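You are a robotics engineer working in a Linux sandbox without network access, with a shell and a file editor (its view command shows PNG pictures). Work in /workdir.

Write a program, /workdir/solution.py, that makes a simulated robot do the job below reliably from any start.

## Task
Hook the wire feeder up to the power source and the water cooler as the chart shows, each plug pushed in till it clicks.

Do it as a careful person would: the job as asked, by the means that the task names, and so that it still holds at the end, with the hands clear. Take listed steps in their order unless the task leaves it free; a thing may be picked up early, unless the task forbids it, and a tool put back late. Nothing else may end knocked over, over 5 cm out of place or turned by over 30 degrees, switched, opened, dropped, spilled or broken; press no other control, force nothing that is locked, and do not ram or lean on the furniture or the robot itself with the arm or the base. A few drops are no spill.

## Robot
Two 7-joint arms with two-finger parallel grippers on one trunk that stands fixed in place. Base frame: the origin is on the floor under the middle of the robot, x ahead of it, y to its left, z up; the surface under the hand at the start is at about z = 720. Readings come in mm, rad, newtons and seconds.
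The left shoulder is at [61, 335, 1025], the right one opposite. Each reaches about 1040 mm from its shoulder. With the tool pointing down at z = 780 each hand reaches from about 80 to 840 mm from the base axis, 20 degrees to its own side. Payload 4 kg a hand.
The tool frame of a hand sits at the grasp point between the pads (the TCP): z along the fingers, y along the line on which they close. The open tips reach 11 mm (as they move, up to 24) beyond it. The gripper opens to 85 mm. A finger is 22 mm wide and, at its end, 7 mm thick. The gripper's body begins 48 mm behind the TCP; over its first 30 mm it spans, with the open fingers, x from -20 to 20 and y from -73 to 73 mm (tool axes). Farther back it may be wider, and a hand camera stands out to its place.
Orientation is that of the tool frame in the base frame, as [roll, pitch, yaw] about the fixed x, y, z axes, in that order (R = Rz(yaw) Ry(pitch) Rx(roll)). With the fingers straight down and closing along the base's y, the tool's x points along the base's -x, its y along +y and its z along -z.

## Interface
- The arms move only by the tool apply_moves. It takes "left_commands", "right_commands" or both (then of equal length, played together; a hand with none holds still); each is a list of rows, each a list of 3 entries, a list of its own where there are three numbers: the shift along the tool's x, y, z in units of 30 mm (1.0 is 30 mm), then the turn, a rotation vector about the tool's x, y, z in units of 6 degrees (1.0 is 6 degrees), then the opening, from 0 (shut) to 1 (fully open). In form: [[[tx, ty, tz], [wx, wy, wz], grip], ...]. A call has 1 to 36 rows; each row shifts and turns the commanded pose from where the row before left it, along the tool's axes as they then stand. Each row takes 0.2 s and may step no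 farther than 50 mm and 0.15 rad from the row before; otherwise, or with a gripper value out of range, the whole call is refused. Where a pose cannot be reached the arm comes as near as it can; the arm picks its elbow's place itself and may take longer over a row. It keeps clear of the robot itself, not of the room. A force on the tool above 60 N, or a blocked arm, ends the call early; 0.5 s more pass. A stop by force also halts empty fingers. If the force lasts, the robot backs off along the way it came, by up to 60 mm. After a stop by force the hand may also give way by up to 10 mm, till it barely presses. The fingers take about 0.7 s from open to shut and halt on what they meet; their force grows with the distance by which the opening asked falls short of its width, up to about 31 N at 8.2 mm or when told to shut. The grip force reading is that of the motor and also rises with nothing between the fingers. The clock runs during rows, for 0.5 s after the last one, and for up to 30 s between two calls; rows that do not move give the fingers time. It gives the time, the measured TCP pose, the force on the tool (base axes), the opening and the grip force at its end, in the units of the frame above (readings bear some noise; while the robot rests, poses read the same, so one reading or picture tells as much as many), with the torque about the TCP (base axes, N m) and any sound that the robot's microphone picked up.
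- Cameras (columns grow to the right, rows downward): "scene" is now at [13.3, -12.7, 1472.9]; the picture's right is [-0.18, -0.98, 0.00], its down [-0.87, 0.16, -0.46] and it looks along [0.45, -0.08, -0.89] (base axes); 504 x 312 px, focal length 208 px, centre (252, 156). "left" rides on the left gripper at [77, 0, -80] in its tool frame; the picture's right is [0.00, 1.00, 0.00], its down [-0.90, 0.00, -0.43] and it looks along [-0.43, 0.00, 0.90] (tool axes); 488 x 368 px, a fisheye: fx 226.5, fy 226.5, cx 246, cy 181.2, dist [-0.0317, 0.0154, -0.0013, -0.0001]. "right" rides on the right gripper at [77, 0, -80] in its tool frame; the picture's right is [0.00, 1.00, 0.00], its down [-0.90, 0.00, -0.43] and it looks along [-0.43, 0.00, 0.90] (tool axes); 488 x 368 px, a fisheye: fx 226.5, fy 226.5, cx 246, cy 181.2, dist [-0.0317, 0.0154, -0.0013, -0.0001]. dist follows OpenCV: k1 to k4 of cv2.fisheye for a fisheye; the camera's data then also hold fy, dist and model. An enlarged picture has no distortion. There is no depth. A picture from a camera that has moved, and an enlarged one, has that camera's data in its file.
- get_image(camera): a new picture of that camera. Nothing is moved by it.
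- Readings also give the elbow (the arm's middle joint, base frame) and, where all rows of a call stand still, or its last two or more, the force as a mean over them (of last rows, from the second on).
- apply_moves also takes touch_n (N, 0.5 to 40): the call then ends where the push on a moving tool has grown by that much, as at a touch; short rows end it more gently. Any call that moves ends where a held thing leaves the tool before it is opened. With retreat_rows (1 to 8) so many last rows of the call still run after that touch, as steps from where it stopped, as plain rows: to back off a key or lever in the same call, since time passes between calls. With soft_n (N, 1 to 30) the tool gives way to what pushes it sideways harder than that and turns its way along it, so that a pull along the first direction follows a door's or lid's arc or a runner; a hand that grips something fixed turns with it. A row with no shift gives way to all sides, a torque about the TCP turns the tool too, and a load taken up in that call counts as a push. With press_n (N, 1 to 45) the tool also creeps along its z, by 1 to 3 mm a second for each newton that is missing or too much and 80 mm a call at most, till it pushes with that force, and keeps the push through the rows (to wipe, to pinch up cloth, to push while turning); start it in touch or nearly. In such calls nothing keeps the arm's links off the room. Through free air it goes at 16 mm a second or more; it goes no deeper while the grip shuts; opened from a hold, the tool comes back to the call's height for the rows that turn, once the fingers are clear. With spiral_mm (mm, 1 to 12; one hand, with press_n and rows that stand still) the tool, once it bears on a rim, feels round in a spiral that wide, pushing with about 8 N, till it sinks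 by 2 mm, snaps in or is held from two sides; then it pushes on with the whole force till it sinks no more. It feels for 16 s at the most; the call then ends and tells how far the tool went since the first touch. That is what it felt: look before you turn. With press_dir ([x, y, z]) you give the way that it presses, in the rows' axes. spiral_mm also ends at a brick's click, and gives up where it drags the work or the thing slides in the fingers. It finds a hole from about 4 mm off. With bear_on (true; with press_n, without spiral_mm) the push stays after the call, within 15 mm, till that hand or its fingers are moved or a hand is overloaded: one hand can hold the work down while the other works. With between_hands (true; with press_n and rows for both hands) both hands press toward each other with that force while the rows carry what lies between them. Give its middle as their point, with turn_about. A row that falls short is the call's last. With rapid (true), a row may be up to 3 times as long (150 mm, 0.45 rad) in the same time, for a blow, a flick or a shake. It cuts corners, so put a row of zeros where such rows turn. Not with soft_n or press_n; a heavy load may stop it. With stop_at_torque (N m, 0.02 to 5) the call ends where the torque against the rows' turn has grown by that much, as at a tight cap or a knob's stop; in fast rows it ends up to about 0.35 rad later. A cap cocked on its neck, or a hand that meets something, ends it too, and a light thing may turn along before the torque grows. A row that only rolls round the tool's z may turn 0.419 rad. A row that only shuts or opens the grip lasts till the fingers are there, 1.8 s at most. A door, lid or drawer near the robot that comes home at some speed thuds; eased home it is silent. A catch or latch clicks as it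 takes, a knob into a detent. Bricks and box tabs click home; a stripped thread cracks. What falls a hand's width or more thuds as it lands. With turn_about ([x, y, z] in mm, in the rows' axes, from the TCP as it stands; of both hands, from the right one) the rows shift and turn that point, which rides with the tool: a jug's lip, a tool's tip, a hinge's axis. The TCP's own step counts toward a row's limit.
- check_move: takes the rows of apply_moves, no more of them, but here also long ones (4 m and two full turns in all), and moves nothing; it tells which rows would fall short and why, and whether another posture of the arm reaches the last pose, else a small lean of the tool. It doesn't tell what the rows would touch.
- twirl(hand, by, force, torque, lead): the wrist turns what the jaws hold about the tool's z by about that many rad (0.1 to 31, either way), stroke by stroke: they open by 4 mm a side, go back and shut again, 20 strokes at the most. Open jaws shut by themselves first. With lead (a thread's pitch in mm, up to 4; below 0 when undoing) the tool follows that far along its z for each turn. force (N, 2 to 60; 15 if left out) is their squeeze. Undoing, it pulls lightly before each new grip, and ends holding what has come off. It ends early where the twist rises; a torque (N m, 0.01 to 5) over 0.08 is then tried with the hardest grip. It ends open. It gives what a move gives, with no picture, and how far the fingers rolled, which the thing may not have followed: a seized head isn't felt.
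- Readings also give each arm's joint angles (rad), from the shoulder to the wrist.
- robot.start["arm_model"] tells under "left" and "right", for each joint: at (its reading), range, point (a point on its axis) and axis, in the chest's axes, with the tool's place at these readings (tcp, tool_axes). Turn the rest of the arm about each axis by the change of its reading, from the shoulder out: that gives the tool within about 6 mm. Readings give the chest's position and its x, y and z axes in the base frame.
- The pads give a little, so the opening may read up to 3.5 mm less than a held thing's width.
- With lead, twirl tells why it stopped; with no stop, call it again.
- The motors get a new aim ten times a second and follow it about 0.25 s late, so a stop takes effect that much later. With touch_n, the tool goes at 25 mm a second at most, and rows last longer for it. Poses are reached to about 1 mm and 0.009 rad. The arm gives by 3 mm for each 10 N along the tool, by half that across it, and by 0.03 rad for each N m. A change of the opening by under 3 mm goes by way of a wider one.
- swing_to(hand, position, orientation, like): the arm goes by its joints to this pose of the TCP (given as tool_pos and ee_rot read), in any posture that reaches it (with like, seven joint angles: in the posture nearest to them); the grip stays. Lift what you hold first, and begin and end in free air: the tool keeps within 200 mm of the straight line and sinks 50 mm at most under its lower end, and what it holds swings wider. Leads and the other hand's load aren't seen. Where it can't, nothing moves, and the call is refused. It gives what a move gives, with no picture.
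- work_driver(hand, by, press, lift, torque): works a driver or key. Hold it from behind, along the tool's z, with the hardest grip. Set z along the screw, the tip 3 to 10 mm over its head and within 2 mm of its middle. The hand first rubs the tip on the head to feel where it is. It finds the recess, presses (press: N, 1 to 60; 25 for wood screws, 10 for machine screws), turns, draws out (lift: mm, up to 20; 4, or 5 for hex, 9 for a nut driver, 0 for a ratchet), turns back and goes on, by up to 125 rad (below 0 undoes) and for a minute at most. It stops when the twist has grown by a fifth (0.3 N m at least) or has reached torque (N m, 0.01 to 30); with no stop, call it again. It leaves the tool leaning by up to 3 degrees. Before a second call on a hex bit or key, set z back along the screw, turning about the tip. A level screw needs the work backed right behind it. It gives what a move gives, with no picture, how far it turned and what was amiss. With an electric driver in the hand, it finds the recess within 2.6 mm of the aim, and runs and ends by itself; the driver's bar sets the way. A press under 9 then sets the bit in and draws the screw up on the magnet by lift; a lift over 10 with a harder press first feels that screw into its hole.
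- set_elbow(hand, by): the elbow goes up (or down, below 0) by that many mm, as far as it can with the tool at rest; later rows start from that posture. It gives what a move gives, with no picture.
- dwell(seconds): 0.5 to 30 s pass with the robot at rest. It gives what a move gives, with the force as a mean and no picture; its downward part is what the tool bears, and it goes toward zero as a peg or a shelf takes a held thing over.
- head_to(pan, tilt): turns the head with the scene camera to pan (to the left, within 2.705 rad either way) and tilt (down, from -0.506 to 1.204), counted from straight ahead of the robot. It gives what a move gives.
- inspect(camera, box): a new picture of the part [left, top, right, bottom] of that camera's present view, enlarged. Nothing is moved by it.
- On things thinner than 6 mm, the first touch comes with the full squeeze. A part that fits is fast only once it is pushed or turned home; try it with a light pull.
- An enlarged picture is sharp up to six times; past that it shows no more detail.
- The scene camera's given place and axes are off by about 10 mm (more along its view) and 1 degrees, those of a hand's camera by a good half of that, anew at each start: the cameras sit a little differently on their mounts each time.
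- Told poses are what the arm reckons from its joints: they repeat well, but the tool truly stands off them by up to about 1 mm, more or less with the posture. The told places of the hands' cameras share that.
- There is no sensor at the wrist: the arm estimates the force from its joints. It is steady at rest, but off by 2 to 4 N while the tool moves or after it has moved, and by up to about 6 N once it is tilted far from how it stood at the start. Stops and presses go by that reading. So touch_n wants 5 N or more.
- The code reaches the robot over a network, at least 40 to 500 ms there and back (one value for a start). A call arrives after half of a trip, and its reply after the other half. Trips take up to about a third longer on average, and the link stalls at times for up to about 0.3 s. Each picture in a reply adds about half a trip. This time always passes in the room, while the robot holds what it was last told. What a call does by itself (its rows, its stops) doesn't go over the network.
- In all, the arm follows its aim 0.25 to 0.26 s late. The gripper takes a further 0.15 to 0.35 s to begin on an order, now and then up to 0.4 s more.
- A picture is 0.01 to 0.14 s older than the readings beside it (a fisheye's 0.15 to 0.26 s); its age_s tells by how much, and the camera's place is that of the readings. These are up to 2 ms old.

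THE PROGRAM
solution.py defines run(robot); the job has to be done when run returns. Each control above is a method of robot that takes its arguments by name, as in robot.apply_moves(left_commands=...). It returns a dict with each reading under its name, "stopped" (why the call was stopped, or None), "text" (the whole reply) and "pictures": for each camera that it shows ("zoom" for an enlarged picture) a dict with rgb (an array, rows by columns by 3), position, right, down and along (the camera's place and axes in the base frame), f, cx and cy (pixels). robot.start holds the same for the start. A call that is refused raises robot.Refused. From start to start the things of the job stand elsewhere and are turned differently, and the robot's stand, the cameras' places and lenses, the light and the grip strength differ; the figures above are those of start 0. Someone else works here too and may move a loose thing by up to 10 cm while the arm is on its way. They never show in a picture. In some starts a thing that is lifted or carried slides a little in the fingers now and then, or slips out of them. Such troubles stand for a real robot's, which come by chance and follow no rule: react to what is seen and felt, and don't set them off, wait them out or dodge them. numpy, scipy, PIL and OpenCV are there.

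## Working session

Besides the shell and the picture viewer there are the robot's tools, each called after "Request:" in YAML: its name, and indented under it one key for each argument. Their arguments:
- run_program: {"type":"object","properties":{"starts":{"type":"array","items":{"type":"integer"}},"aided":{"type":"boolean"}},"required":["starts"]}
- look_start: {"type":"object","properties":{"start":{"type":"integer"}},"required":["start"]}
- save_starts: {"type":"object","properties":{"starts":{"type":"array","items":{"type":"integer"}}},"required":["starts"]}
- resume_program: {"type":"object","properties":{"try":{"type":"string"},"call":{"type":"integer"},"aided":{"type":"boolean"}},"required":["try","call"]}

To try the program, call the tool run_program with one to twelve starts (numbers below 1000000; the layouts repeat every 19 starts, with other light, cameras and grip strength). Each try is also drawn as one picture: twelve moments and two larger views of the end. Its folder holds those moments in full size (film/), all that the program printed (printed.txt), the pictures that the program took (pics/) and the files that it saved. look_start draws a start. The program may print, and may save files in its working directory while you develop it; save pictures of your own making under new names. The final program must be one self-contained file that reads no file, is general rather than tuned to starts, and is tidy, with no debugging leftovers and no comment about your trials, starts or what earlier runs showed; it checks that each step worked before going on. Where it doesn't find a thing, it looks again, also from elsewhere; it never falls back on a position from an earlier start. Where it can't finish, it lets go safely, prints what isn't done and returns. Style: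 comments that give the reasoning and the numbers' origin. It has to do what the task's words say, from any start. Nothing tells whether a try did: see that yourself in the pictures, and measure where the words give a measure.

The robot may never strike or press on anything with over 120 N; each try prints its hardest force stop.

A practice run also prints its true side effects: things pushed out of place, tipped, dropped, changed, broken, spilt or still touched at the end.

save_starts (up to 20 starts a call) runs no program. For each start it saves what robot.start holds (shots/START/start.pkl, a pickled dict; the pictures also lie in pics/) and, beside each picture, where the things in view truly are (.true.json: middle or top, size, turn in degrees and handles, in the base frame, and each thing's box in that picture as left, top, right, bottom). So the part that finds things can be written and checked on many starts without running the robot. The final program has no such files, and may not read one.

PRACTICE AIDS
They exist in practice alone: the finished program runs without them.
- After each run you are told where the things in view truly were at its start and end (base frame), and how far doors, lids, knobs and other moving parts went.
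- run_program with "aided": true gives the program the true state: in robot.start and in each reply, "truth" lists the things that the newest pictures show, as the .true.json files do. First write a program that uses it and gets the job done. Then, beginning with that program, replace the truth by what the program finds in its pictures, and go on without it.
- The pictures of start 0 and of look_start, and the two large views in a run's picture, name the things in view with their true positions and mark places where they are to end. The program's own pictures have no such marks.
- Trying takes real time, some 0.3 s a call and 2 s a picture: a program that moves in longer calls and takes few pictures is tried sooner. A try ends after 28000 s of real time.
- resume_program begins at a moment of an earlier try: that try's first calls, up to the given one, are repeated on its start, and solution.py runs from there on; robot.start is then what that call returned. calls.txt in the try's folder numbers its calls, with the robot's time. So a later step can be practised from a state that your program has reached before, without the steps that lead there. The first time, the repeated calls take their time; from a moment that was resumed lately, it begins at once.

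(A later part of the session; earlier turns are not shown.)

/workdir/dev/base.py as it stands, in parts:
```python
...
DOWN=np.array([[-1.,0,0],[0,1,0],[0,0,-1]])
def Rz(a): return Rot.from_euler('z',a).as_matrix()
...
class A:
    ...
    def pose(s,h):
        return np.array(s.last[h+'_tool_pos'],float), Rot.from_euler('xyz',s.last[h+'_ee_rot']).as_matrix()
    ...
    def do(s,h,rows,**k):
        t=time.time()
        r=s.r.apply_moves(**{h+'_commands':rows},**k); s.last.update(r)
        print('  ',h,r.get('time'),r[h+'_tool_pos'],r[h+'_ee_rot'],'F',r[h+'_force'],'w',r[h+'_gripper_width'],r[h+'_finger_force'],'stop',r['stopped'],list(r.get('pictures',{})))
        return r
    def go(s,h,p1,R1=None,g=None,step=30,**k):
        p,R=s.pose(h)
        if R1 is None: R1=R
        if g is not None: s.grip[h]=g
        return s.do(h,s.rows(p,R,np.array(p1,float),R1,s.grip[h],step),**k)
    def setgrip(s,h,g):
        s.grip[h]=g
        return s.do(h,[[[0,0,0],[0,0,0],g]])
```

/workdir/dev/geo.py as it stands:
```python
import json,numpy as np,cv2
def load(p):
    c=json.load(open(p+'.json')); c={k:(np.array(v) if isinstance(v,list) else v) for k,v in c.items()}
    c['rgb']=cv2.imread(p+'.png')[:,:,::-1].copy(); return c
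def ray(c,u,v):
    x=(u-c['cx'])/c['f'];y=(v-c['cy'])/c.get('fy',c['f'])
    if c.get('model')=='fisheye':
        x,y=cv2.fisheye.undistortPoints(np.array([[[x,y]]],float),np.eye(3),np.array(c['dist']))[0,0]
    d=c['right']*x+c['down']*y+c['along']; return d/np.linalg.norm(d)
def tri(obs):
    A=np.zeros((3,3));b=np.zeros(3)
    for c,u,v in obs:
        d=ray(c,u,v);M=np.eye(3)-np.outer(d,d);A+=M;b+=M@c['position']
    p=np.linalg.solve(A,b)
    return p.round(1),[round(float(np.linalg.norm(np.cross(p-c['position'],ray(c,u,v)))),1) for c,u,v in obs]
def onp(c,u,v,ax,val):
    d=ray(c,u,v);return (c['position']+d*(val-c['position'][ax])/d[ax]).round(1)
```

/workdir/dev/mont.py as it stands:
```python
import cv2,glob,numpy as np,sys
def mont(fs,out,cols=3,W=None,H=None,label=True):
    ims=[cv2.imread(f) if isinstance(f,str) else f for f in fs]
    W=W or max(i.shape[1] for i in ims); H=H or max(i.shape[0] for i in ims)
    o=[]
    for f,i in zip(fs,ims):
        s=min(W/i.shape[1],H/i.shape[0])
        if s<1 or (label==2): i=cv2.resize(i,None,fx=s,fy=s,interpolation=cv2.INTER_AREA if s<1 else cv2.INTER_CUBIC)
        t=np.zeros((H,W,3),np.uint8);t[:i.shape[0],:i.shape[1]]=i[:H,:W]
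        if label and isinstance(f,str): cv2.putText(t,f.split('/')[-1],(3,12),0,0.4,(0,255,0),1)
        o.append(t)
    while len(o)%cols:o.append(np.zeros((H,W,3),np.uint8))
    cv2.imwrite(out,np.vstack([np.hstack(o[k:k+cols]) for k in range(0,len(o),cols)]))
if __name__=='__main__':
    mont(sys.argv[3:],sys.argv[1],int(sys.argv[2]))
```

View /workdir/v/a.png

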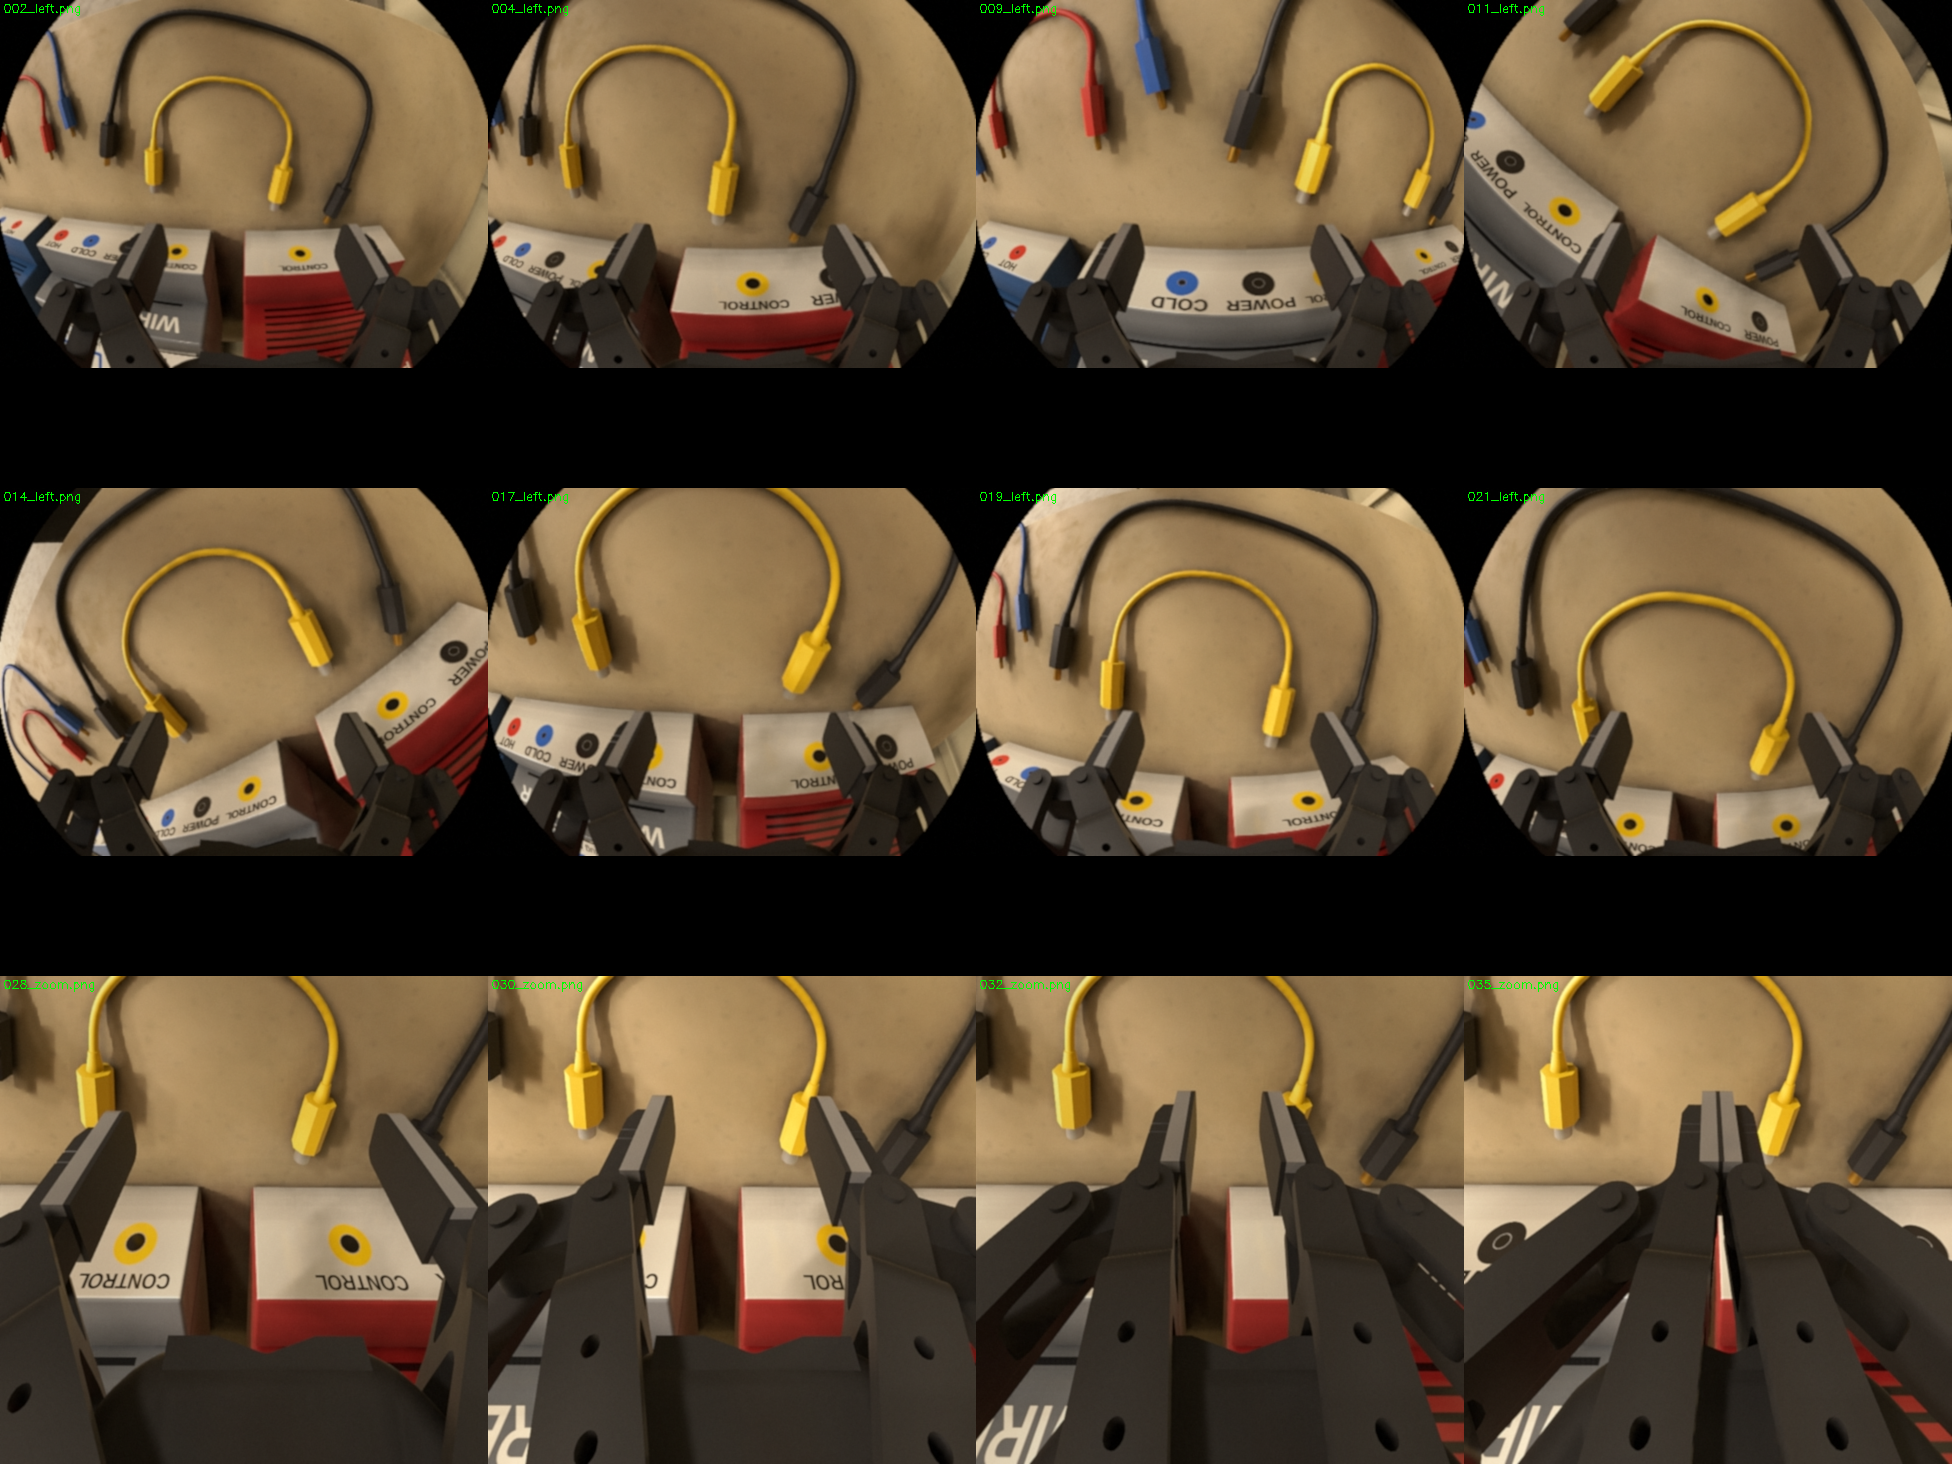

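```bash
cd /workdir; cat > dev/cal0.py <<'E'
import numpy as np,cv2,pickle,sys
from scipy.spatial.transform import Rotation as Rot
from scipy.optimize import least_squares
from scipy import ndimage as ndi
class View:
    def __init__(s,pic,mount=np.zeros(6)):
        s.rgb=np.asarray(pic['rgb'],np.float32)
        s.p0=np.array(pic['position'],float)
        u,_,vt=np.linalg.svd(np.array([pic['right'],pic['down'],pic['along']],float).T); s.R0=u@vt
        s.f=np.array([pic['f'],pic.get('fy',pic['f'])]); s.c=np.array([pic['cx'],pic['cy']])
        s.k=np.array(pic['dist']) if pic.get('model')=='fisheye' else None
        s.remount(mount)
    def remount(s,m):
        s.p=s.p0+s.R0@m[:3]; s.R=s.R0@Rot.from_rotvec(m[3:]).as_matrix()
    def project(s,P):
        q=(np.asarray(P)-s.p)@s.R
        if s.k is None: return q[...,:2]/np.maximum(q[...,2:],1e-3)*s.f+s.c
        r=np.maximum(np.linalg.norm(q[...,:2],axis=-1,keepdims=True),1e-9); t=np.arctan2(r,q[...,2:]); t2=t*t
        return q[...,:2]/r*t*(1+t2*(s.k[0]+t2*(s.k[1]+t2*(s.k[2]+t2*s.k[3]))))*s.f+s.c
    def sample(s,uv,off=0.):
        uv=(uv-off).astype(np.float32); sh=uv.shape[:-1]
        return cv2.remap(s.rgb,uv.reshape(-1,sh[-1],2),None,cv2.INTER_LINEAR).reshape(*sh,3)
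OFF=float(sys.argv[2]) if len(sys.argv)>2 else 0.5
def ring(v,c,yaw,R=14.):
    ey=np.array([-np.sin(yaw),np.cos(yaw),0]);ez=np.array([0,0,1.])
    g=np.arange(-26,26.1,1.)
    G=c+g[None,:,None]*ey+g[:,None,None]*ez
    im=v.sample(v.project(G),OFF).min(-1)
    k=np.arange(-17,18);rr=np.hypot(*np.meshgrid(k,k));T=np.where(rr<R,0.,1.).astype(np.float32)
    m=cv2.matchTemplate(im,T,cv2.TM_CCOEFF_NORMED);_,sc,_,loc=cv2.minMaxLoc(m)
    if sc<0.75:return None
    c=c+(loc[0]-9)*ey+(loc[1]-9)*ez
    for it in range(2):
        a=np.linspace(0,2*np.pi,48,endpoint=False);r=np.linspace(R-3.5,R+3.5,29)
        d=np.cos(a)[:,None]*ey+np.sin(a)[:,None]*ez
        pr=v.sample(v.project(c+d[:,None]*r[None,:,None]),OFF).min(-1)
        lo=pr[:,:3].mean(1);hi=pr[:,-3:].mean(1)
        n=np.clip((pr-lo[:,None])/np.maximum(hi-lo,1)[:,None],0,1)
        e=r[-1]+.125-n.sum(1)*.25
        ok=(hi-lo)>0.7*np.median(hi-lo)
        A=np.c_[np.cos(a),np.sin(a),np.ones(48)]
        x=np.linalg.lstsq(A[ok],e[ok],rcond=None)[0]
        c=c+x[0]*ey+x[1]*ez
    res=np.std((A@x-e)[ok])
    if ok.sum()<44 or res>0.35:return None
    return v.project(c),x[2],res
if __name__=='__main__':
    log=pickle.load(open(sys.argv[1],'rb'))
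    V=[View(l[1]) for l in log]
    S=np.array([[557,300,775],[557,218,775],[557,63,775],[557,-7,775],[557,-77,775],[557,-147,775.]]);m=np.zeros(6)
    for it in range(4):
        obs=[]
        for i,v in enumerate(V):
            v.remount(m)
            for j,c in enumerate(S):
                uv=v.project(c)
                if not(10<uv[0]<478 and 10<uv[1]<358):continue
                o=ring(v,c,0.02)
                if o:obs.append((i,j,*o))
        def f(x):
            for v in V:v.remount(x[:6])
            return np.concatenate([V[i].project(x[6:].reshape(-1,3)[j])-uv for i,j,uv,_,_ in obs]+[x[:3]/50,x[3:6]/0.1,(x[6:]-S.ravel())/200])
        o=least_squares(f,np.r_[m,S.ravel()],loss='soft_l1',f_scale=0.5);m=o.x[:6];S=o.x[6:].reshape(-1,3)
        print(len(obs),m.round(4),np.std(o.fun[:2*len(obs)]))
    print(S.round(1))
    for k,(i,j,uv,R,res) in enumerate(obs):print(i,j,round(R,2),round(res,2),o.fun[2*k:2*k+2].round(2))
    print(np.sqrt(np.diag(np.linalg.inv(o.jac.T@o.jac)))[:6]*0.5)
    for l,v in zip(log[:4],V):
        p,R=l[0];print(R.T@(v.p0-p),R.T@(v.p-p))
E
python3 dev/cal0.py runs/004_start16/log.pkl
```

```text
32 [-3.48360e+00  2.47920e+00  1.21665e+01 -4.00000e-04  3.10000e-03
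 -1.33000e-02] 0.17985677296838673
33 [-3.48390e+00  2.49950e+00  1.22522e+01 -3.00000e-04  3.00000e-03
 -1.36000e-02] 0.1773877077447411
33 [-3.53680e+00  2.49320e+00  1.22151e+01 -3.00000e-04  3.30000e-03
 -1.38000e-02] 0.1791850848827158
33 [-3.45900e+00  2.47600e+00  1.22853e+01 -3.00000e-04  2.90000e-03
 -1.36000e-02] 0.17646494924205888
[[ 563.3  294.6  770.4]
 [ 564.   215.7  769.9]
 [ 563.8   61.5  770.6]
 [ 564.7   -8.9  770. ]
 [ 565.   -78.8  770. ]
 [ 564.4 -147.2  770.8]]
0 1 14.2 0.07 [-0.08 -0.06]
0 4 13.63 0.2 [-0.09 -0.16]
0 5 14.01 0.09 [ 0.08 -0.12]
1 1 14.42 0.09 [ 0.02 -0.13]
1 3 14.39 0.1 [-0.01 -0.21]
1 4 13.67 0.14 [-0.03 -0.14]
2 0 14.03 0.16 [-0.16  0.06]
2 2 14.36 0.1 [-0.06 -0.16]
2 5 14.26 0.09 [-0.01 -0.31]
3 0 13.93 0.09 [0.12 0.  ]
3 1 14.04 0.05 [ 0.08 -0.06]
3 3 14.67 0.17 [ 0.11 -0.16]
3 4 14.18 0.11 [ 0.11 -0.17]
4 0 14.08 0.22 [ 0.22 -0.02]
4 1 14.23 0.09 [0.27 0.05]
4 2 14.37 0.13 [0.29 0.25]
4 3 14.72 0.14 [-0.06 -0.04]
5 0 14.51 0.14 [-0.03 -0.07]
5 1 14.4 0.08 [ 0.44 -0.19]
5 2 14.37 0.1 [0.12 0.17]
5 3 14.41 0.11 [0.01 0.16]
5 4 13.66 0.15 [0.01 0.22]
6 3 14.68 0.09 [ 0.13 -0.1 ]
6 4 13.96 0.07 [ 0.2  -0.07]
6 5 14.16 0.1 [0.2  0.22]
7 1 14.33 0.09 [-0.03  0.38]
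8 1 14.35 0.09 [-0.11  0.09]
9 0 14.1 0.23 [-0.12  0.15]
9 3 14.4 0.19 [-0.14  0.34]
9 4 13.68 0.18 [-0.22  0.37]
9 5 14.06 0.16 [-0.21  0.15]
10 1 14.51 0.09 [-0.4  -0.04]
10 2 14.65 0.08 [-0.31 -0.08]
[0.60759201 0.88502252 1.24849225 0.00238369 0.00251005 0.00180605]
[ 77.99992704  -0.19387628 -80.39989922] [ 70.46971718  -3.64563687 -70.37957925]
[ 78.66059205  -0.49413862 -80.34256086] [ 71.1134304   -3.94218265 -70.3337214 ]
[ 78.49974118   0.5138704  -80.3986727 ] [ 70.97544243  -2.99053601 -70.3921954 ]
[ 78.30004551   0.34100653 -79.99929117] [ 70.76875137  -3.14658307 -69.99220112]
```

```bash
cd /workdir; cat > /tmp/m.py <<'E'
import sys;sys.path.insert(0,'dev')
from geo import *
from scipy.spatial.transform import Rotation as Rot
m=np.array([-3.47,2.48,12.27,-3e-4,3e-3,-1.36e-2])
def L(p):
    c=load(p);R=np.array([c['right'],c['down'],c['along']]).T
    c['position']=c['position']+R@m[:3];R=R@Rot.from_rotvec(m[3:]).as_matrix();c['right'],c['down'],c['along']=R.T;return c
P='runs/003_start16/pics/'
c3,c6,c8,c11,c13=[L(P+n+'_zoom') for n in ['003','006','008','011','013']]
print('black',tri([(c8,213.5,345),(c11,224,398.5),(c13,3,394)]))
print('yel',tri([(c8,380,346),(c11,328,399.5),(c13,105.5,396),(c6,101,347)]))
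print('feeder corner top',tri([(c6,183,440),(c11,395,446),(c13,158,444)]))
print('feeder corner bot',tri([(c6,205,267),(c11,370,347),(c13,172,342)]))
print('ring',[onp(c8,u,v,0,564.5) for u,v in [(178,348),(249,346),(213,316),(213,380),(199,345),(227,345),(203,345),(223,345)]])
print('yel ring',[onp(c8,u,v,0,564.5) for u,v in [(343,342),(418,352),(363,344),(398,348)]])
print('plug',[onp(c3,u,v,2,740) for u,v in [(246,113),(279,119),(221,271),(249,274)]])
print('pin',[onp(c3,u,v,2,730) for u,v in [(206,290),(246,297),(265,41),(291,44),(243,99),(288,104)]])
print('pin',[onp(c3,u,v,2,736) for u,v in [(224,305)]])
S=load('runs/002_start16/pics/003_zoom')
# head view of the feeder: offset fixed by the known sockets
print([onp(S,u,v,2,770) for u,v in [(111,176),(214,171),(316,166),(417,161)]])
print([onp(S,u,v,2,802) for u,v in [(48,146),(481,125),(48,79),(470,59)]])
S=load('runs/002_start16/pics/002_zoom')
print([onp(S,u,v,2,770) for u,v in [(127,193),(246,187)]])
print([onp(S,u,v,2,802) for u,v in [(5,167),(338,151),(20,94),(343,80)]])
S=load('runs/002_start16/pics/004_zoom')
print([onp(S,u,v,2,770) for u,v in [(220,151),(334,145)]])
print([onp(S,u,v,2,802) for u,v in [(132,123),(451,107),(118,56),(425,41)]])
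E
python3 /tmp/m.py
```

```text
black (array([566.9,  -9.3, 769.1]), [0.5, 0.4, 0.1])
yel (array([565.4,  61. , 769.8]), [0.5, 0.6, 0.7, 0.7])
feeder corner top (array([571. ,  99.4, 800.9]), [0.6, 0.4, 1.0])
feeder corner bot (array([565.9, 100.3, 721.8]), [1.4, 0.9, 0.9])
ring [array([564.5, -23.6, 771.9]), array([564.5,   5.9, 770.7]), array([564.5, -10. , 755.8]), array([564.5,  -8.4, 785.1]), array([564.5, -15. , 770.4]), array([564.5,  -3.3, 770.3]), array([564.5, -13.4, 770.4]), array([564.5,  -5. , 770.3])]
yel ring [array([564.5,  45.9, 768.3]), array([564.5,  75.8, 772.6]), array([564.5,  54.1, 769.2]), array([564.5,  68.2, 770.9])]
plug [array([466.5, 187.4, 740. ]), array([467.8, 194.6, 740. ]), array([508.4, 182.3, 740. ]), array([509.2, 189.2, 740. ])]
pin [array([522.3, 178.1, 730. ]), array([524.5, 189. , 730. ]), array([453.4, 191.5, 730. ]), array([454. , 197.3, 730. ]), array([467.1, 187. , 730. ]), array([468.2, 197.4, 730. ])]
pin [array([522.3, 183.1, 736. ])]
[array([563.3,  65.6, 770. ]), array([563.1,  -5.4, 770. ]), array([562.9, -76. , 770. ]), array([ 562.8, -146.3,  770. ])]
[array([566.3, 104.3, 802. ]), array([ 565.8, -186.8,  802. ]), array([625.2, 105.5, 802. ]), array([ 624.8, -187.9,  802. ])]
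[array([563.9, 302.8, 770. ]), array([563.8, 222.1, 770. ])]
[array([565.8, 372.1, 802. ]), array([565.2, 153.3, 802. ]), array([628.7, 373.3, 802. ]), array([627.3, 153. , 802. ])]
[array([ 561.6, -302.6,  770. ]), array([ 561.8, -383.3,  770. ])]
[array([ 564.4, -234.9,  802. ]), array([ 564.5, -454. ,  802. ]), array([ 624.5, -235.8,  802. ]), array([ 624.7, -454. ,  802. ])]
```

```bash
cd /workdir; cat dev/base.py > solution.py; cat >> solution.py <<'E'
def tr(r,key):
    for t in r.get('truth',[]):
        if key in t['name'] and 'plug' in t['name']: print('      truth',t['centre'],t['yaw'],t['tilt'],t['foot_top_z'])
def extra(r):
    for l in r['text'].split('\n'):
        if not l.startswith(('time','left_','right_','chest','head','left joints')): print('      >>',l)
def run(robot):
    a=A(robot)
    h='left'
    def shot(box=[166,150,326,310]):
        r=robot.inspect(camera=h,box=box); tr(r,'yellow')
    Rg=Rz(np.radians(-8))@DOWN
    a.go(h,[487.5,188.2,800],Rg,g=0.5); shot()
    a.go(h,[487.5,188.2,746],Rg,step=10)
    r=a.setgrip(h,0); extra(r); shot()
    a.go(h,[487.5,188.2,786],Rg,step=10); shot()
    a.go(h,[564.5-37-12,215.7,786],DOWN,step=10); shot()
    robot.get_image(camera='scene')
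    for i in range(14):
        r=a.do(h,[[[-2/30,0,0],[0,0,0],0]] if i else [[[-2/30,0,0],[0,0,0],0]]*5,touch_n=30); extra(r); tr(r,'yellow')
        if r['stopped']:break
    shot()
    r=a.do(h,[[[1/30,0,0],[0,0,0],0]]*5,touch_n=10); extra(r)
    r=a.setgrip(h,0.5); extra(r); shot()
    p,R=a.pose(h)
    a.go(h,p+[-30,-50,80],DOWN); r=robot.get_image(camera=h); tr(r,'yellow')
    robot.inspect(camera='scene',box=[150,100,270,190])
E
```

```text
(no output)
```

Request:
run_program:
  starts: [16]
  aided: true

```text
start 16: the program ran to its end; ended at 36 s after 31 calls; force stops 0; side effects: none; picture: runs/005_start16/film.png
truly, at the start (base frame, mm): black power lead middle [346.0, 155.0, 725.0]; black power lead plug middle [512.0, 266.0, 731.0], turned -106.0 degrees; black power lead plug middle [429.0, -27.0, 731.0], turned -106.0 degrees; yellow control lead middle [396.0, 123.0, 724.0]; yellow control lead plug middle [489.0, 188.0, 730.0], turned -98.0 degrees; yellow control lead plug middle [466.0, 34.0, 730.0], turned -98.0 degrees; blue hose middle [292.0, -274.0, 724.0]; blue hose plug middle [451.0, -395.0, 729.0], turned -78.0 degrees; blue hose plug middle [386.0, -97.0, 729.0], turned -78.0 degrees; red hose middle [335.0, -232.0, 725.0]; red hose plug middle [417.0, -309.0, 729.0], turned -90.0 degrees; red hose plug middle [416.0, -154.0, 729.0], turned -90.0 degrees; hook-up chart middle [730.0, -40.0, 960.0], turned -87.0 degrees
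truly, at the end (base frame, mm): black power lead middle [346.0, 155.0, 725.0]; black power lead plug middle [512.0, 266.0, 731.0], turned -106.0 degrees; black power lead plug middle [429.0, -27.0, 731.0], turned -106.0 degrees; yellow control lead middle [434.0, 148.0, 744.0]; yellow control lead plug middle [544.0, 215.0, 770.0], turned -90.0 degrees; yellow control lead plug middle [469.0, 36.0, 731.0], turned -117.0 degrees; blue hose middle [292.0, -274.0, 724.0]; blue hose plug middle [451.0, -395.0, 729.0], turned -78.0 degrees; blue hose plug middle [386.0, -97.0, 729.0], turned -78.0 degrees; red hose middle [335.0, -232.0, 725.0]; red hose plug middle [417.0, -309.0, 729.0], turned -90.0 degrees; red hose plug middle [416.0, -154.0, 729.0], turned -90.0 degrees; hook-up chart middle [730.0, -40.0, 960.0], turned -87.0 degrees
0, 780.0]
      truth [468.0, 36.0, 731.0] -115.0 90 [719.0, 742.0]
   left 21.3 [536.7, 215.4, 785.8] [3.14, -0.002, -3.138] F [-3.0, -1.6, 1.1] w 20.5 28.8 stop None []
      truth [537.0, 215.0, 770.0] -90.0 90 [760.0, 780.0]
      truth [469.0, 36.0, 731.0] -115.0 90 [719.0, 742.0]
   left 22.4 [537.4, 215.7, 786.1] [3.138, -0.004, -3.138] F [-5.1, -2.4, 2.0] w 20.5 28.5 stop None []
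      truth [538.0, 215.0, 770.0] -90.0 90 [760.0, 780.0]
      truth [469.0, 36.0, 731.0] -116.0 90 [719.0, 742.0]
   left 23.4 [538.1, 215.6, 786.2] [3.138, -0.004, -3.138] F [-6.1, -2.4, 3.0] w 20.5 28.9 stop None []
      truth [539.0, 215.0, 770.0] -90.0 90 [760.0, 781.0]
      truth [469.0, 36.0, 731.0] -116.0 90 [719.0, 742.0]
   left 24.5 [538.6, 215.4, 786.1] [3.138, -0.007, -3.138] F [-8.4, -1.7, 4.9] w 20.5 28.3 stop None []
      truth [539.0, 215.0, 770.0] -90.0 90 [760.0, 781.0]
      truth [469.0, 36.0, 731.0] -116.0 90 [719.0, 742.0]
   left 25.5 [539.2, 215.3, 786.3] [3.138, -0.009, -3.14] F [-10.4, -2.8, 3.6] w 20.5 28.7 stop None []
      truth [540.0, 215.0, 770.0] -90.0 90 [760.0, 781.0]
      truth [469.0, 36.0, 731.0] -116.0 90 [719.0, 742.0]
   left 26.6 [542.9, 215.5, 786.1] [3.138, -0.009, -3.14] F [-8.8, -1.3, 2.4] w 20.5 28.4 stop None []
      >> heard: snap
      truth [544.0, 215.0, 770.0] -90.0 90 [760.0, 781.0]
      truth [469.0, 36.0, 731.0] -117.0 90 [719.0, 742.0]
   left 27.7 [543.6, 215.4, 786.2] [3.138, -0.009, -3.14] F [-10.8, -0.3, 2.8] w 20.5 28.6 stop None []
      truth [544.0, 215.0, 770.0] -90.0 90 [760.0, 781.0]
      truth [469.0, 36.0, 731.0] -117.0 90 [719.0, 742.0]
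   left 28.7 [543.7, 215.4, 786.2] [3.138, -0.011, -3.14] F [-13.7, 0.0, 3.9] w 20.5 28.6 stop None []
      truth [544.0, 215.0, 770.0] -90.0 90 [760.0, 781.0]
      truth [469.0, 36.0, 731.0] -117.0 90 [719.0, 742.0]
      truth [544.0, 215.0, 770.0] -90.0 90 [760.0, 781.0]
      truth [469.0, 36.0, 731.0] -117.0 90 [719.0, 742.0]
   left 31.1 [543.6, 215.4, 786.0] [3.138, -0.005, -3.138] F [-7.0, 0.3, 1.4] w 20.5 29.0 stop None []
   left 33.0 [543.7, 215.4, 786.1] [3.138, -0.005, -3.138] F [1.2, -2.2, -1.3] w 43.2 0.0 stop None []
      truth [544.0, 215.0, 770.0] -90.0 90 [760.0, 780.0]
      truth [469.0, 36.0, 731.0] -117.0 90 [719.0, 742.0]
   left 35.2 [515.9, 165.6, 866.8] [3.14, 0.012, 3.14] F [-0.1, -1.6, -0.4] w 42.8 0.1 stop None []
      truth [544.0, 215.0, 770.0] -90.0 90 [760.0, 780.0]
      truth [469.0, 36.0, 731.0] -117.0 90 [719.0, 742.0]
```

```bash
cd /workdir; head -32 runs/005_start16/printed.txt | cut -c1-130;  python3 dev/mont.py v/a.png 4 $(ls runs/005_start16/pics/*.png | grep -v 000_ | grep -v scene)
```

```text
   left 2.9 [486.8, 188.5, 800.0] [-3.141, 0.002, 3.005] F [2.1, -1.3, -0.4] w 43.2 0.1 stop None []
      truth [489.0, 188.0, 730.0] -98.0 90 [720.0, 740.0]
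      truth [466.0, 34.0, 730.0] -98.0 90 [720.0, 740.0]
   left 5.5 [487.7, 188.2, 746.0] [3.141, -0.002, 2.997] F [1.0, -2.9, 0.8] w 43.2 0.0 stop None []
   left 7.6 [487.8, 188.3, 746.3] [3.141, 0.0, 2.997] F [1.7, -2.3, 0.7] w 20.5 28.9 stop None []
      truth [489.0, 188.0, 730.0] -98.0 90 [720.0, 741.0]
      truth [466.0, 34.0, 730.0] -98.0 90 [720.0, 740.0]
   left 9.8 [487.1, 188.4, 785.8] [-3.141, -0.007, 3.004] F [0.9, -3.0, -1.0] w 20.5 29.3 stop None []
      truth [488.0, 188.0, 770.0] -98.0 90 [759.0, 780.0]
      truth [466.0, 32.0, 731.0] -99.0 90 [719.0, 743.0]
   left 12.0 [515.9, 215.3, 785.6] [-3.141, 0.002, 3.136] F [0.6, -1.2, 0.0] w 20.5 28.2 stop None []
      truth [517.0, 215.0, 770.0] -90.0 90 [760.0, 781.0]
      truth [468.0, 36.0, 731.0] -112.0 90 [719.0, 742.0]
   left 15.0 [525.5, 215.6, 785.5] [3.14, 0.002, -3.138] F [1.8, -1.6, 0.4] w 20.5 28.5 stop None []
      truth [526.0, 215.0, 769.0] -90.0 90 [759.0, 780.0]
      truth [468.0, 36.0, 731.0] -113.0 90 [719.0, 742.0]
   left 16.0 [528.2, 215.5, 785.7] [3.14, 0.002, -3.138] F [2.0, -1.7, -0.5] w 20.5 28.2 stop None []
      truth [529.0, 215.0, 770.0] -90.0 90 [759.0, 780.0]
      truth [468.0, 36.0, 731.0] -113.0 90 [719.0, 742.0]
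   left 17.1 [529.9, 215.3, 785.6] [3.14, 0.002, -3.138] F [2.0, -0.5, -1.8] w 20.5 28.7 stop None []
      truth [531.0, 215.0, 770.0] -90.0 90 [759.0, 780.0]
      truth [468.0, 36.0, 731.0] -114.0 90 [719.0, 742.0]
   left 18.1 [531.9, 215.5, 786.1] [3.14, 0.0, -3.138] F [-0.7, -1.9, -1.3] w 20.5 28.6 stop None []
      truth [533.0, 215.0, 770.0] -90.0 90 [760.0, 780.0]
      truth [468.0, 36.0, 731.0] -114.0 90 [719.0, 742.0]
   left 19.2 [532.8, 215.6, 786.1] [3.14, 0.0, -3.138] F [-3.8, -0.3, -1.1] w 20.5 28.6 stop None []
      truth [534.0, 215.0, 770.0] -90.0 90 [760.0, 780.0]
      truth [468.0, 36.0, 731.0] -115.0 90 [719.0, 742.0]
   left 20.2 [533.6, 215.3, 785.9] [3.14, -0.002, -3.138] F [-5.2, 0.0, 1.3] w 20.5 29.0 stop None []
      truth [534.0, 215.0, 770.0] -90.0 90 [760.0, 780.0]
      truth [468.0, 36.0, 731.0] -115.0 90 [719.0, 742.0]
   left 21.3 [536.7, 215.4, 785.8] [3.14, -0.002, -3.138] F [-3.0, -1.6, 1.1] w 20.5 28.8 stop None []
```

View /workdir/v/a.png

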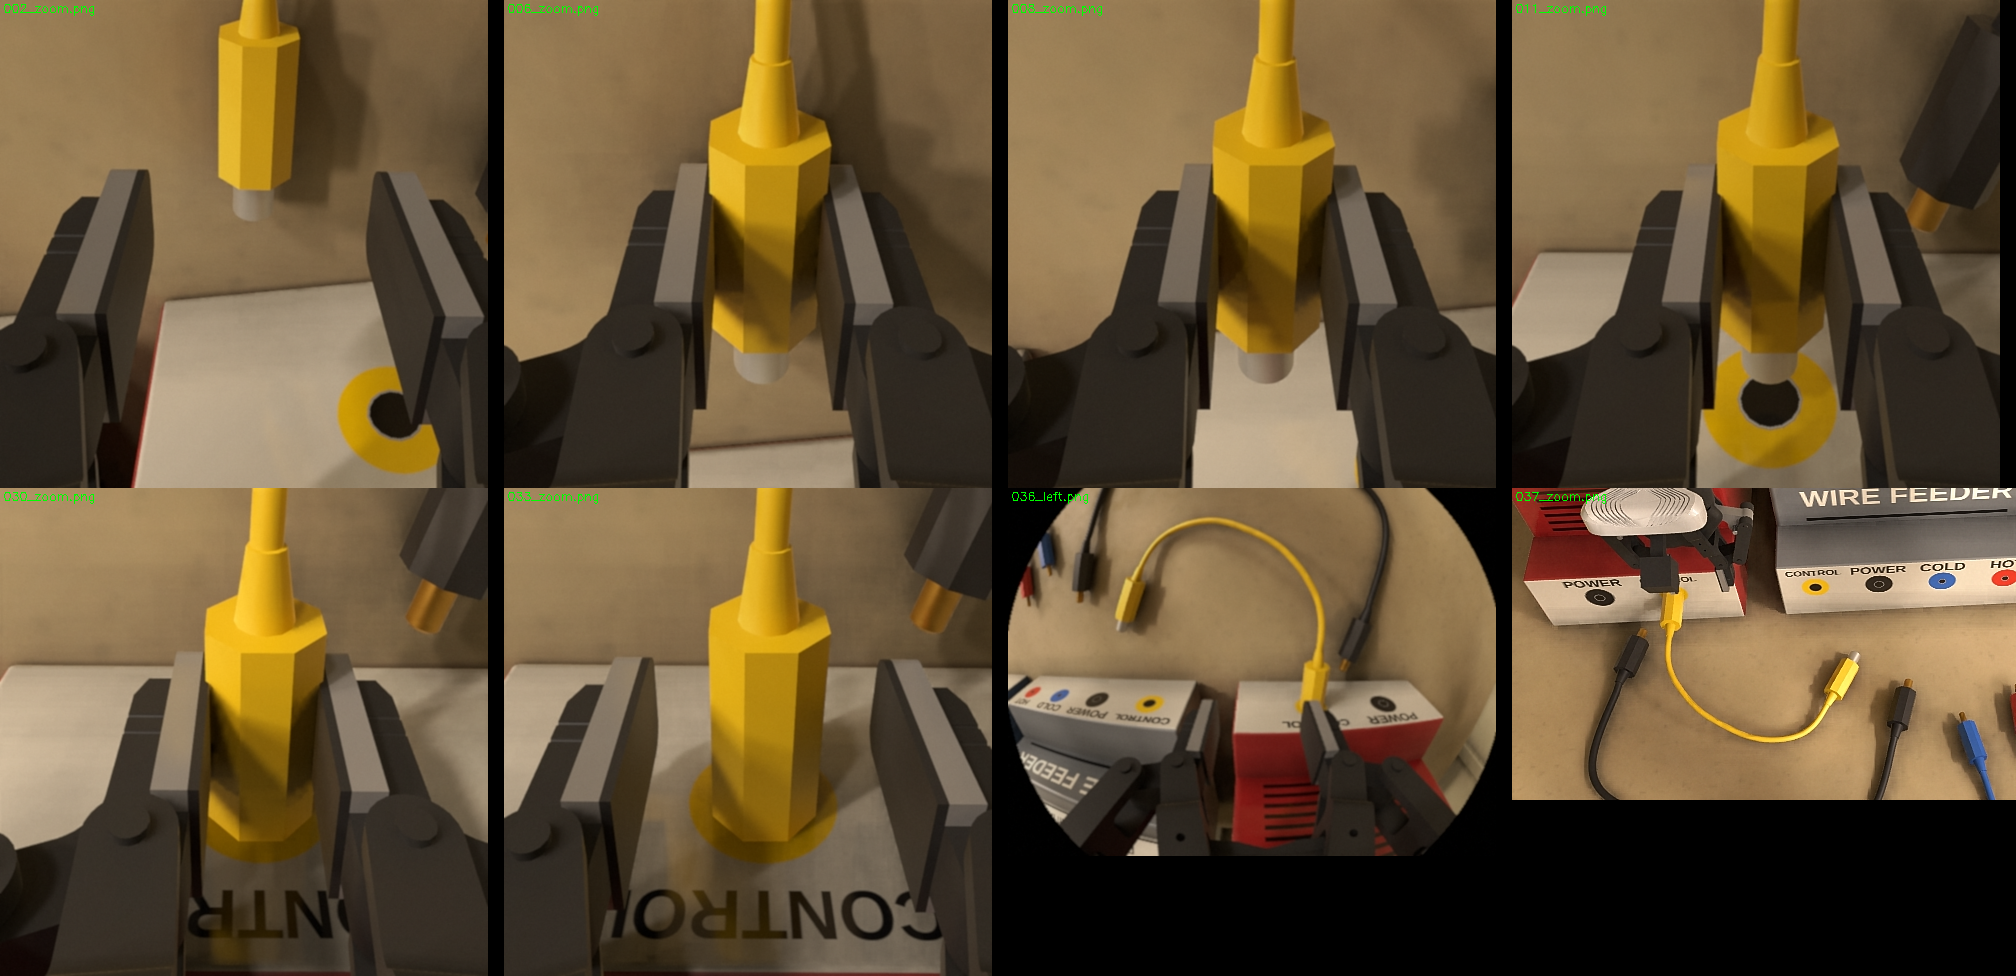

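```bash
cd /workdir; cat dev/base.py | sed "s/^        print('  ',h.*/        s.note=' '.join(l for l in r['text'].split('\\\\n') if not l.startswith(('time','left','right','chest','head')))/" > solution.py; cat >> solution.py <<'E'
LOG=open('log.txt','w')
def log(*a): print(*a,file=LOG,flush=True)
def tr(r,key,near):
    c=[t for t in r.get('truth',[]) if key in t['name'] and 'plug' in t['name']]
    if not c: return None
    t=min(c,key=lambda t:np.linalg.norm(np.array(t['centre'])-near)); return t['centre'],t['yaw'],t['tilt']
def run(robot):
    a=A(robot)
    h='left'
    def st(tag,key):
        r=a.last; log(tag,r['time'],r[h+'_tool_pos'],r[h+'_ee_rot'],'F',r[h+'_force'],'w',r[h+'_gripper_width'],r['stopped'],a.note,tr(r,key,a.pose(h)[0]))
    def shot(box=[166,150,326,310]): robot.inspect(camera=h,box=box)
    for key,c,yaw,sy in [('blue',[386,-97,729],12,-78.8),('black',[429,-27,731],-16,-8.9)]:
        Rg=Rz(np.radians(yaw))@DOWN
        c=np.array(c,float)+1.5*Rg[:,0]
        a.go(h,c+[0,0,120],Rg,g=0.42)
        a.go(h,c+[0,0,16],Rg,step=15); shot()
        a.setgrip(h,0); st('grip',key)
        a.go(h,c+[0,0,70],Rg,step=15)
        home=np.array([564.5-37-6,sy,786])
        a.go(h,home+[-20,0,0],DOWN,step=15); shot(); st('pre',key)
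        for off in [(0,1.5),(0,-1.5),(1.5,0),(0,3),(-3,0),(0,-3),(4.5,0)]:
            a.go(h,home+[0,*off],DOWN,step=10); st(f'at {off}',key)
            a.do(h,[[[-2/30,0,0],[0,0,0],0]]*7,touch_n=10); st('   push',key)
        a.go(h,home+[2,3,2],DOWN,step=10); st('at spiral',key)
        a.do(h,[[[-2/30,0,0],[0,0,0],0]]*7,touch_n=5); st('   push',key)
        a.do(h,[[[0,0,0],[0,0,0],0]]*10,press_n=20,spiral_mm=5,press_dir=[-1,0,0]); st('   spiral',key); shot()
        a.do(h,[[[0,0,0],[0,0,0],0]]*2); st('   rest',key)
        a.do(h,[[[-2/30,0,0],[0,0,0],0]]*12,touch_n=28); st('   push',key)
        a.do(h,[[[0,0,0],[0,0,0],0]]*2); st('   rest',key)
        a.do(h,[[[1/30,0,0],[0,0,0],0]]*5); st('   pull',key)
        a.do(h,[[[1/30,0,0],[0,0,0],0]]*3); st('   pull',key)
        a.do(h,[[[0,0,0],[0,0,0],0]]*2); st('   rest',key)
        a.setgrip(h,0.5); st('open',key); shot()
        p,R=a.pose(h)
        a.go(h,p+[0,0,80],DOWN)
    a.go(h,[420,-50,900],DOWN,g=1); robot.get_image(camera=h)
E
```

```text
(no output)
```

Request:
run_program:
  starts: [16]
  aided: true

```text
start 16: the program ran to its end; ended at 123 s after 70 calls; force stops 0; side effects: none; picture: runs/006_start16/film.png
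truly, at the start (base frame, mm): black power lead middle [346.0, 155.0, 725.0]; black power lead plug middle [512.0, 266.0, 731.0], turned -106.0 degrees; black power lead plug middle [429.0, -27.0, 731.0], turned -106.0 degrees; yellow control lead middle [396.0, 123.0, 724.0]; yellow control lead plug middle [489.0, 188.0, 730.0], turned -98.0 degrees; yellow control lead plug middle [466.0, 34.0, 730.0], turned -98.0 degrees; blue hose middle [292.0, -274.0, 724.0]; blue hose plug middle [451.0, -395.0, 729.0], turned -78.0 degrees; blue hose plug middle [386.0, -97.0, 729.0], turned -78.0 degrees; red hose middle [335.0, -232.0, 725.0]; red hose plug middle [417.0, -309.0, 729.0], turned -90.0 degrees; red hose plug middle [416.0, -154.0, 729.0], turned -90.0 degrees; hook-up chart middle [730.0, -40.0, 960.0], turned -87.0 degrees
truly, at the end (base frame, mm): black power lead middle [397.0, 134.0, 736.0]; black power lead plug middle [513.0, 267.0, 731.0], turned -100.0 degrees; black power lead plug middle [542.0, -10.0, 769.0], turned -90.0 degrees; yellow control lead middle [396.0, 123.0, 724.0]; yellow control lead plug middle [489.0, 188.0, 730.0], turned -98.0 degrees; yellow control lead plug middle [466.0, 34.0, 730.0], turned -98.0 degrees; blue hose middle [372.0, -221.0, 739.0]; blue hose plug middle [453.0, -398.0, 729.0], turned -100.0 degrees; blue hose plug middle [542.0, -80.0, 769.0], turned -90.0 degrees; red hose middle [335.0, -232.0, 725.0]; red hose plug middle [417.0, -309.0, 729.0], turned -90.0 degrees; red hose plug middle [416.0, -154.0, 729.0], turned -90.0 degrees; hook-up chart middle [730.0, -40.0, 960.0], turned -87.0 degrees
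```

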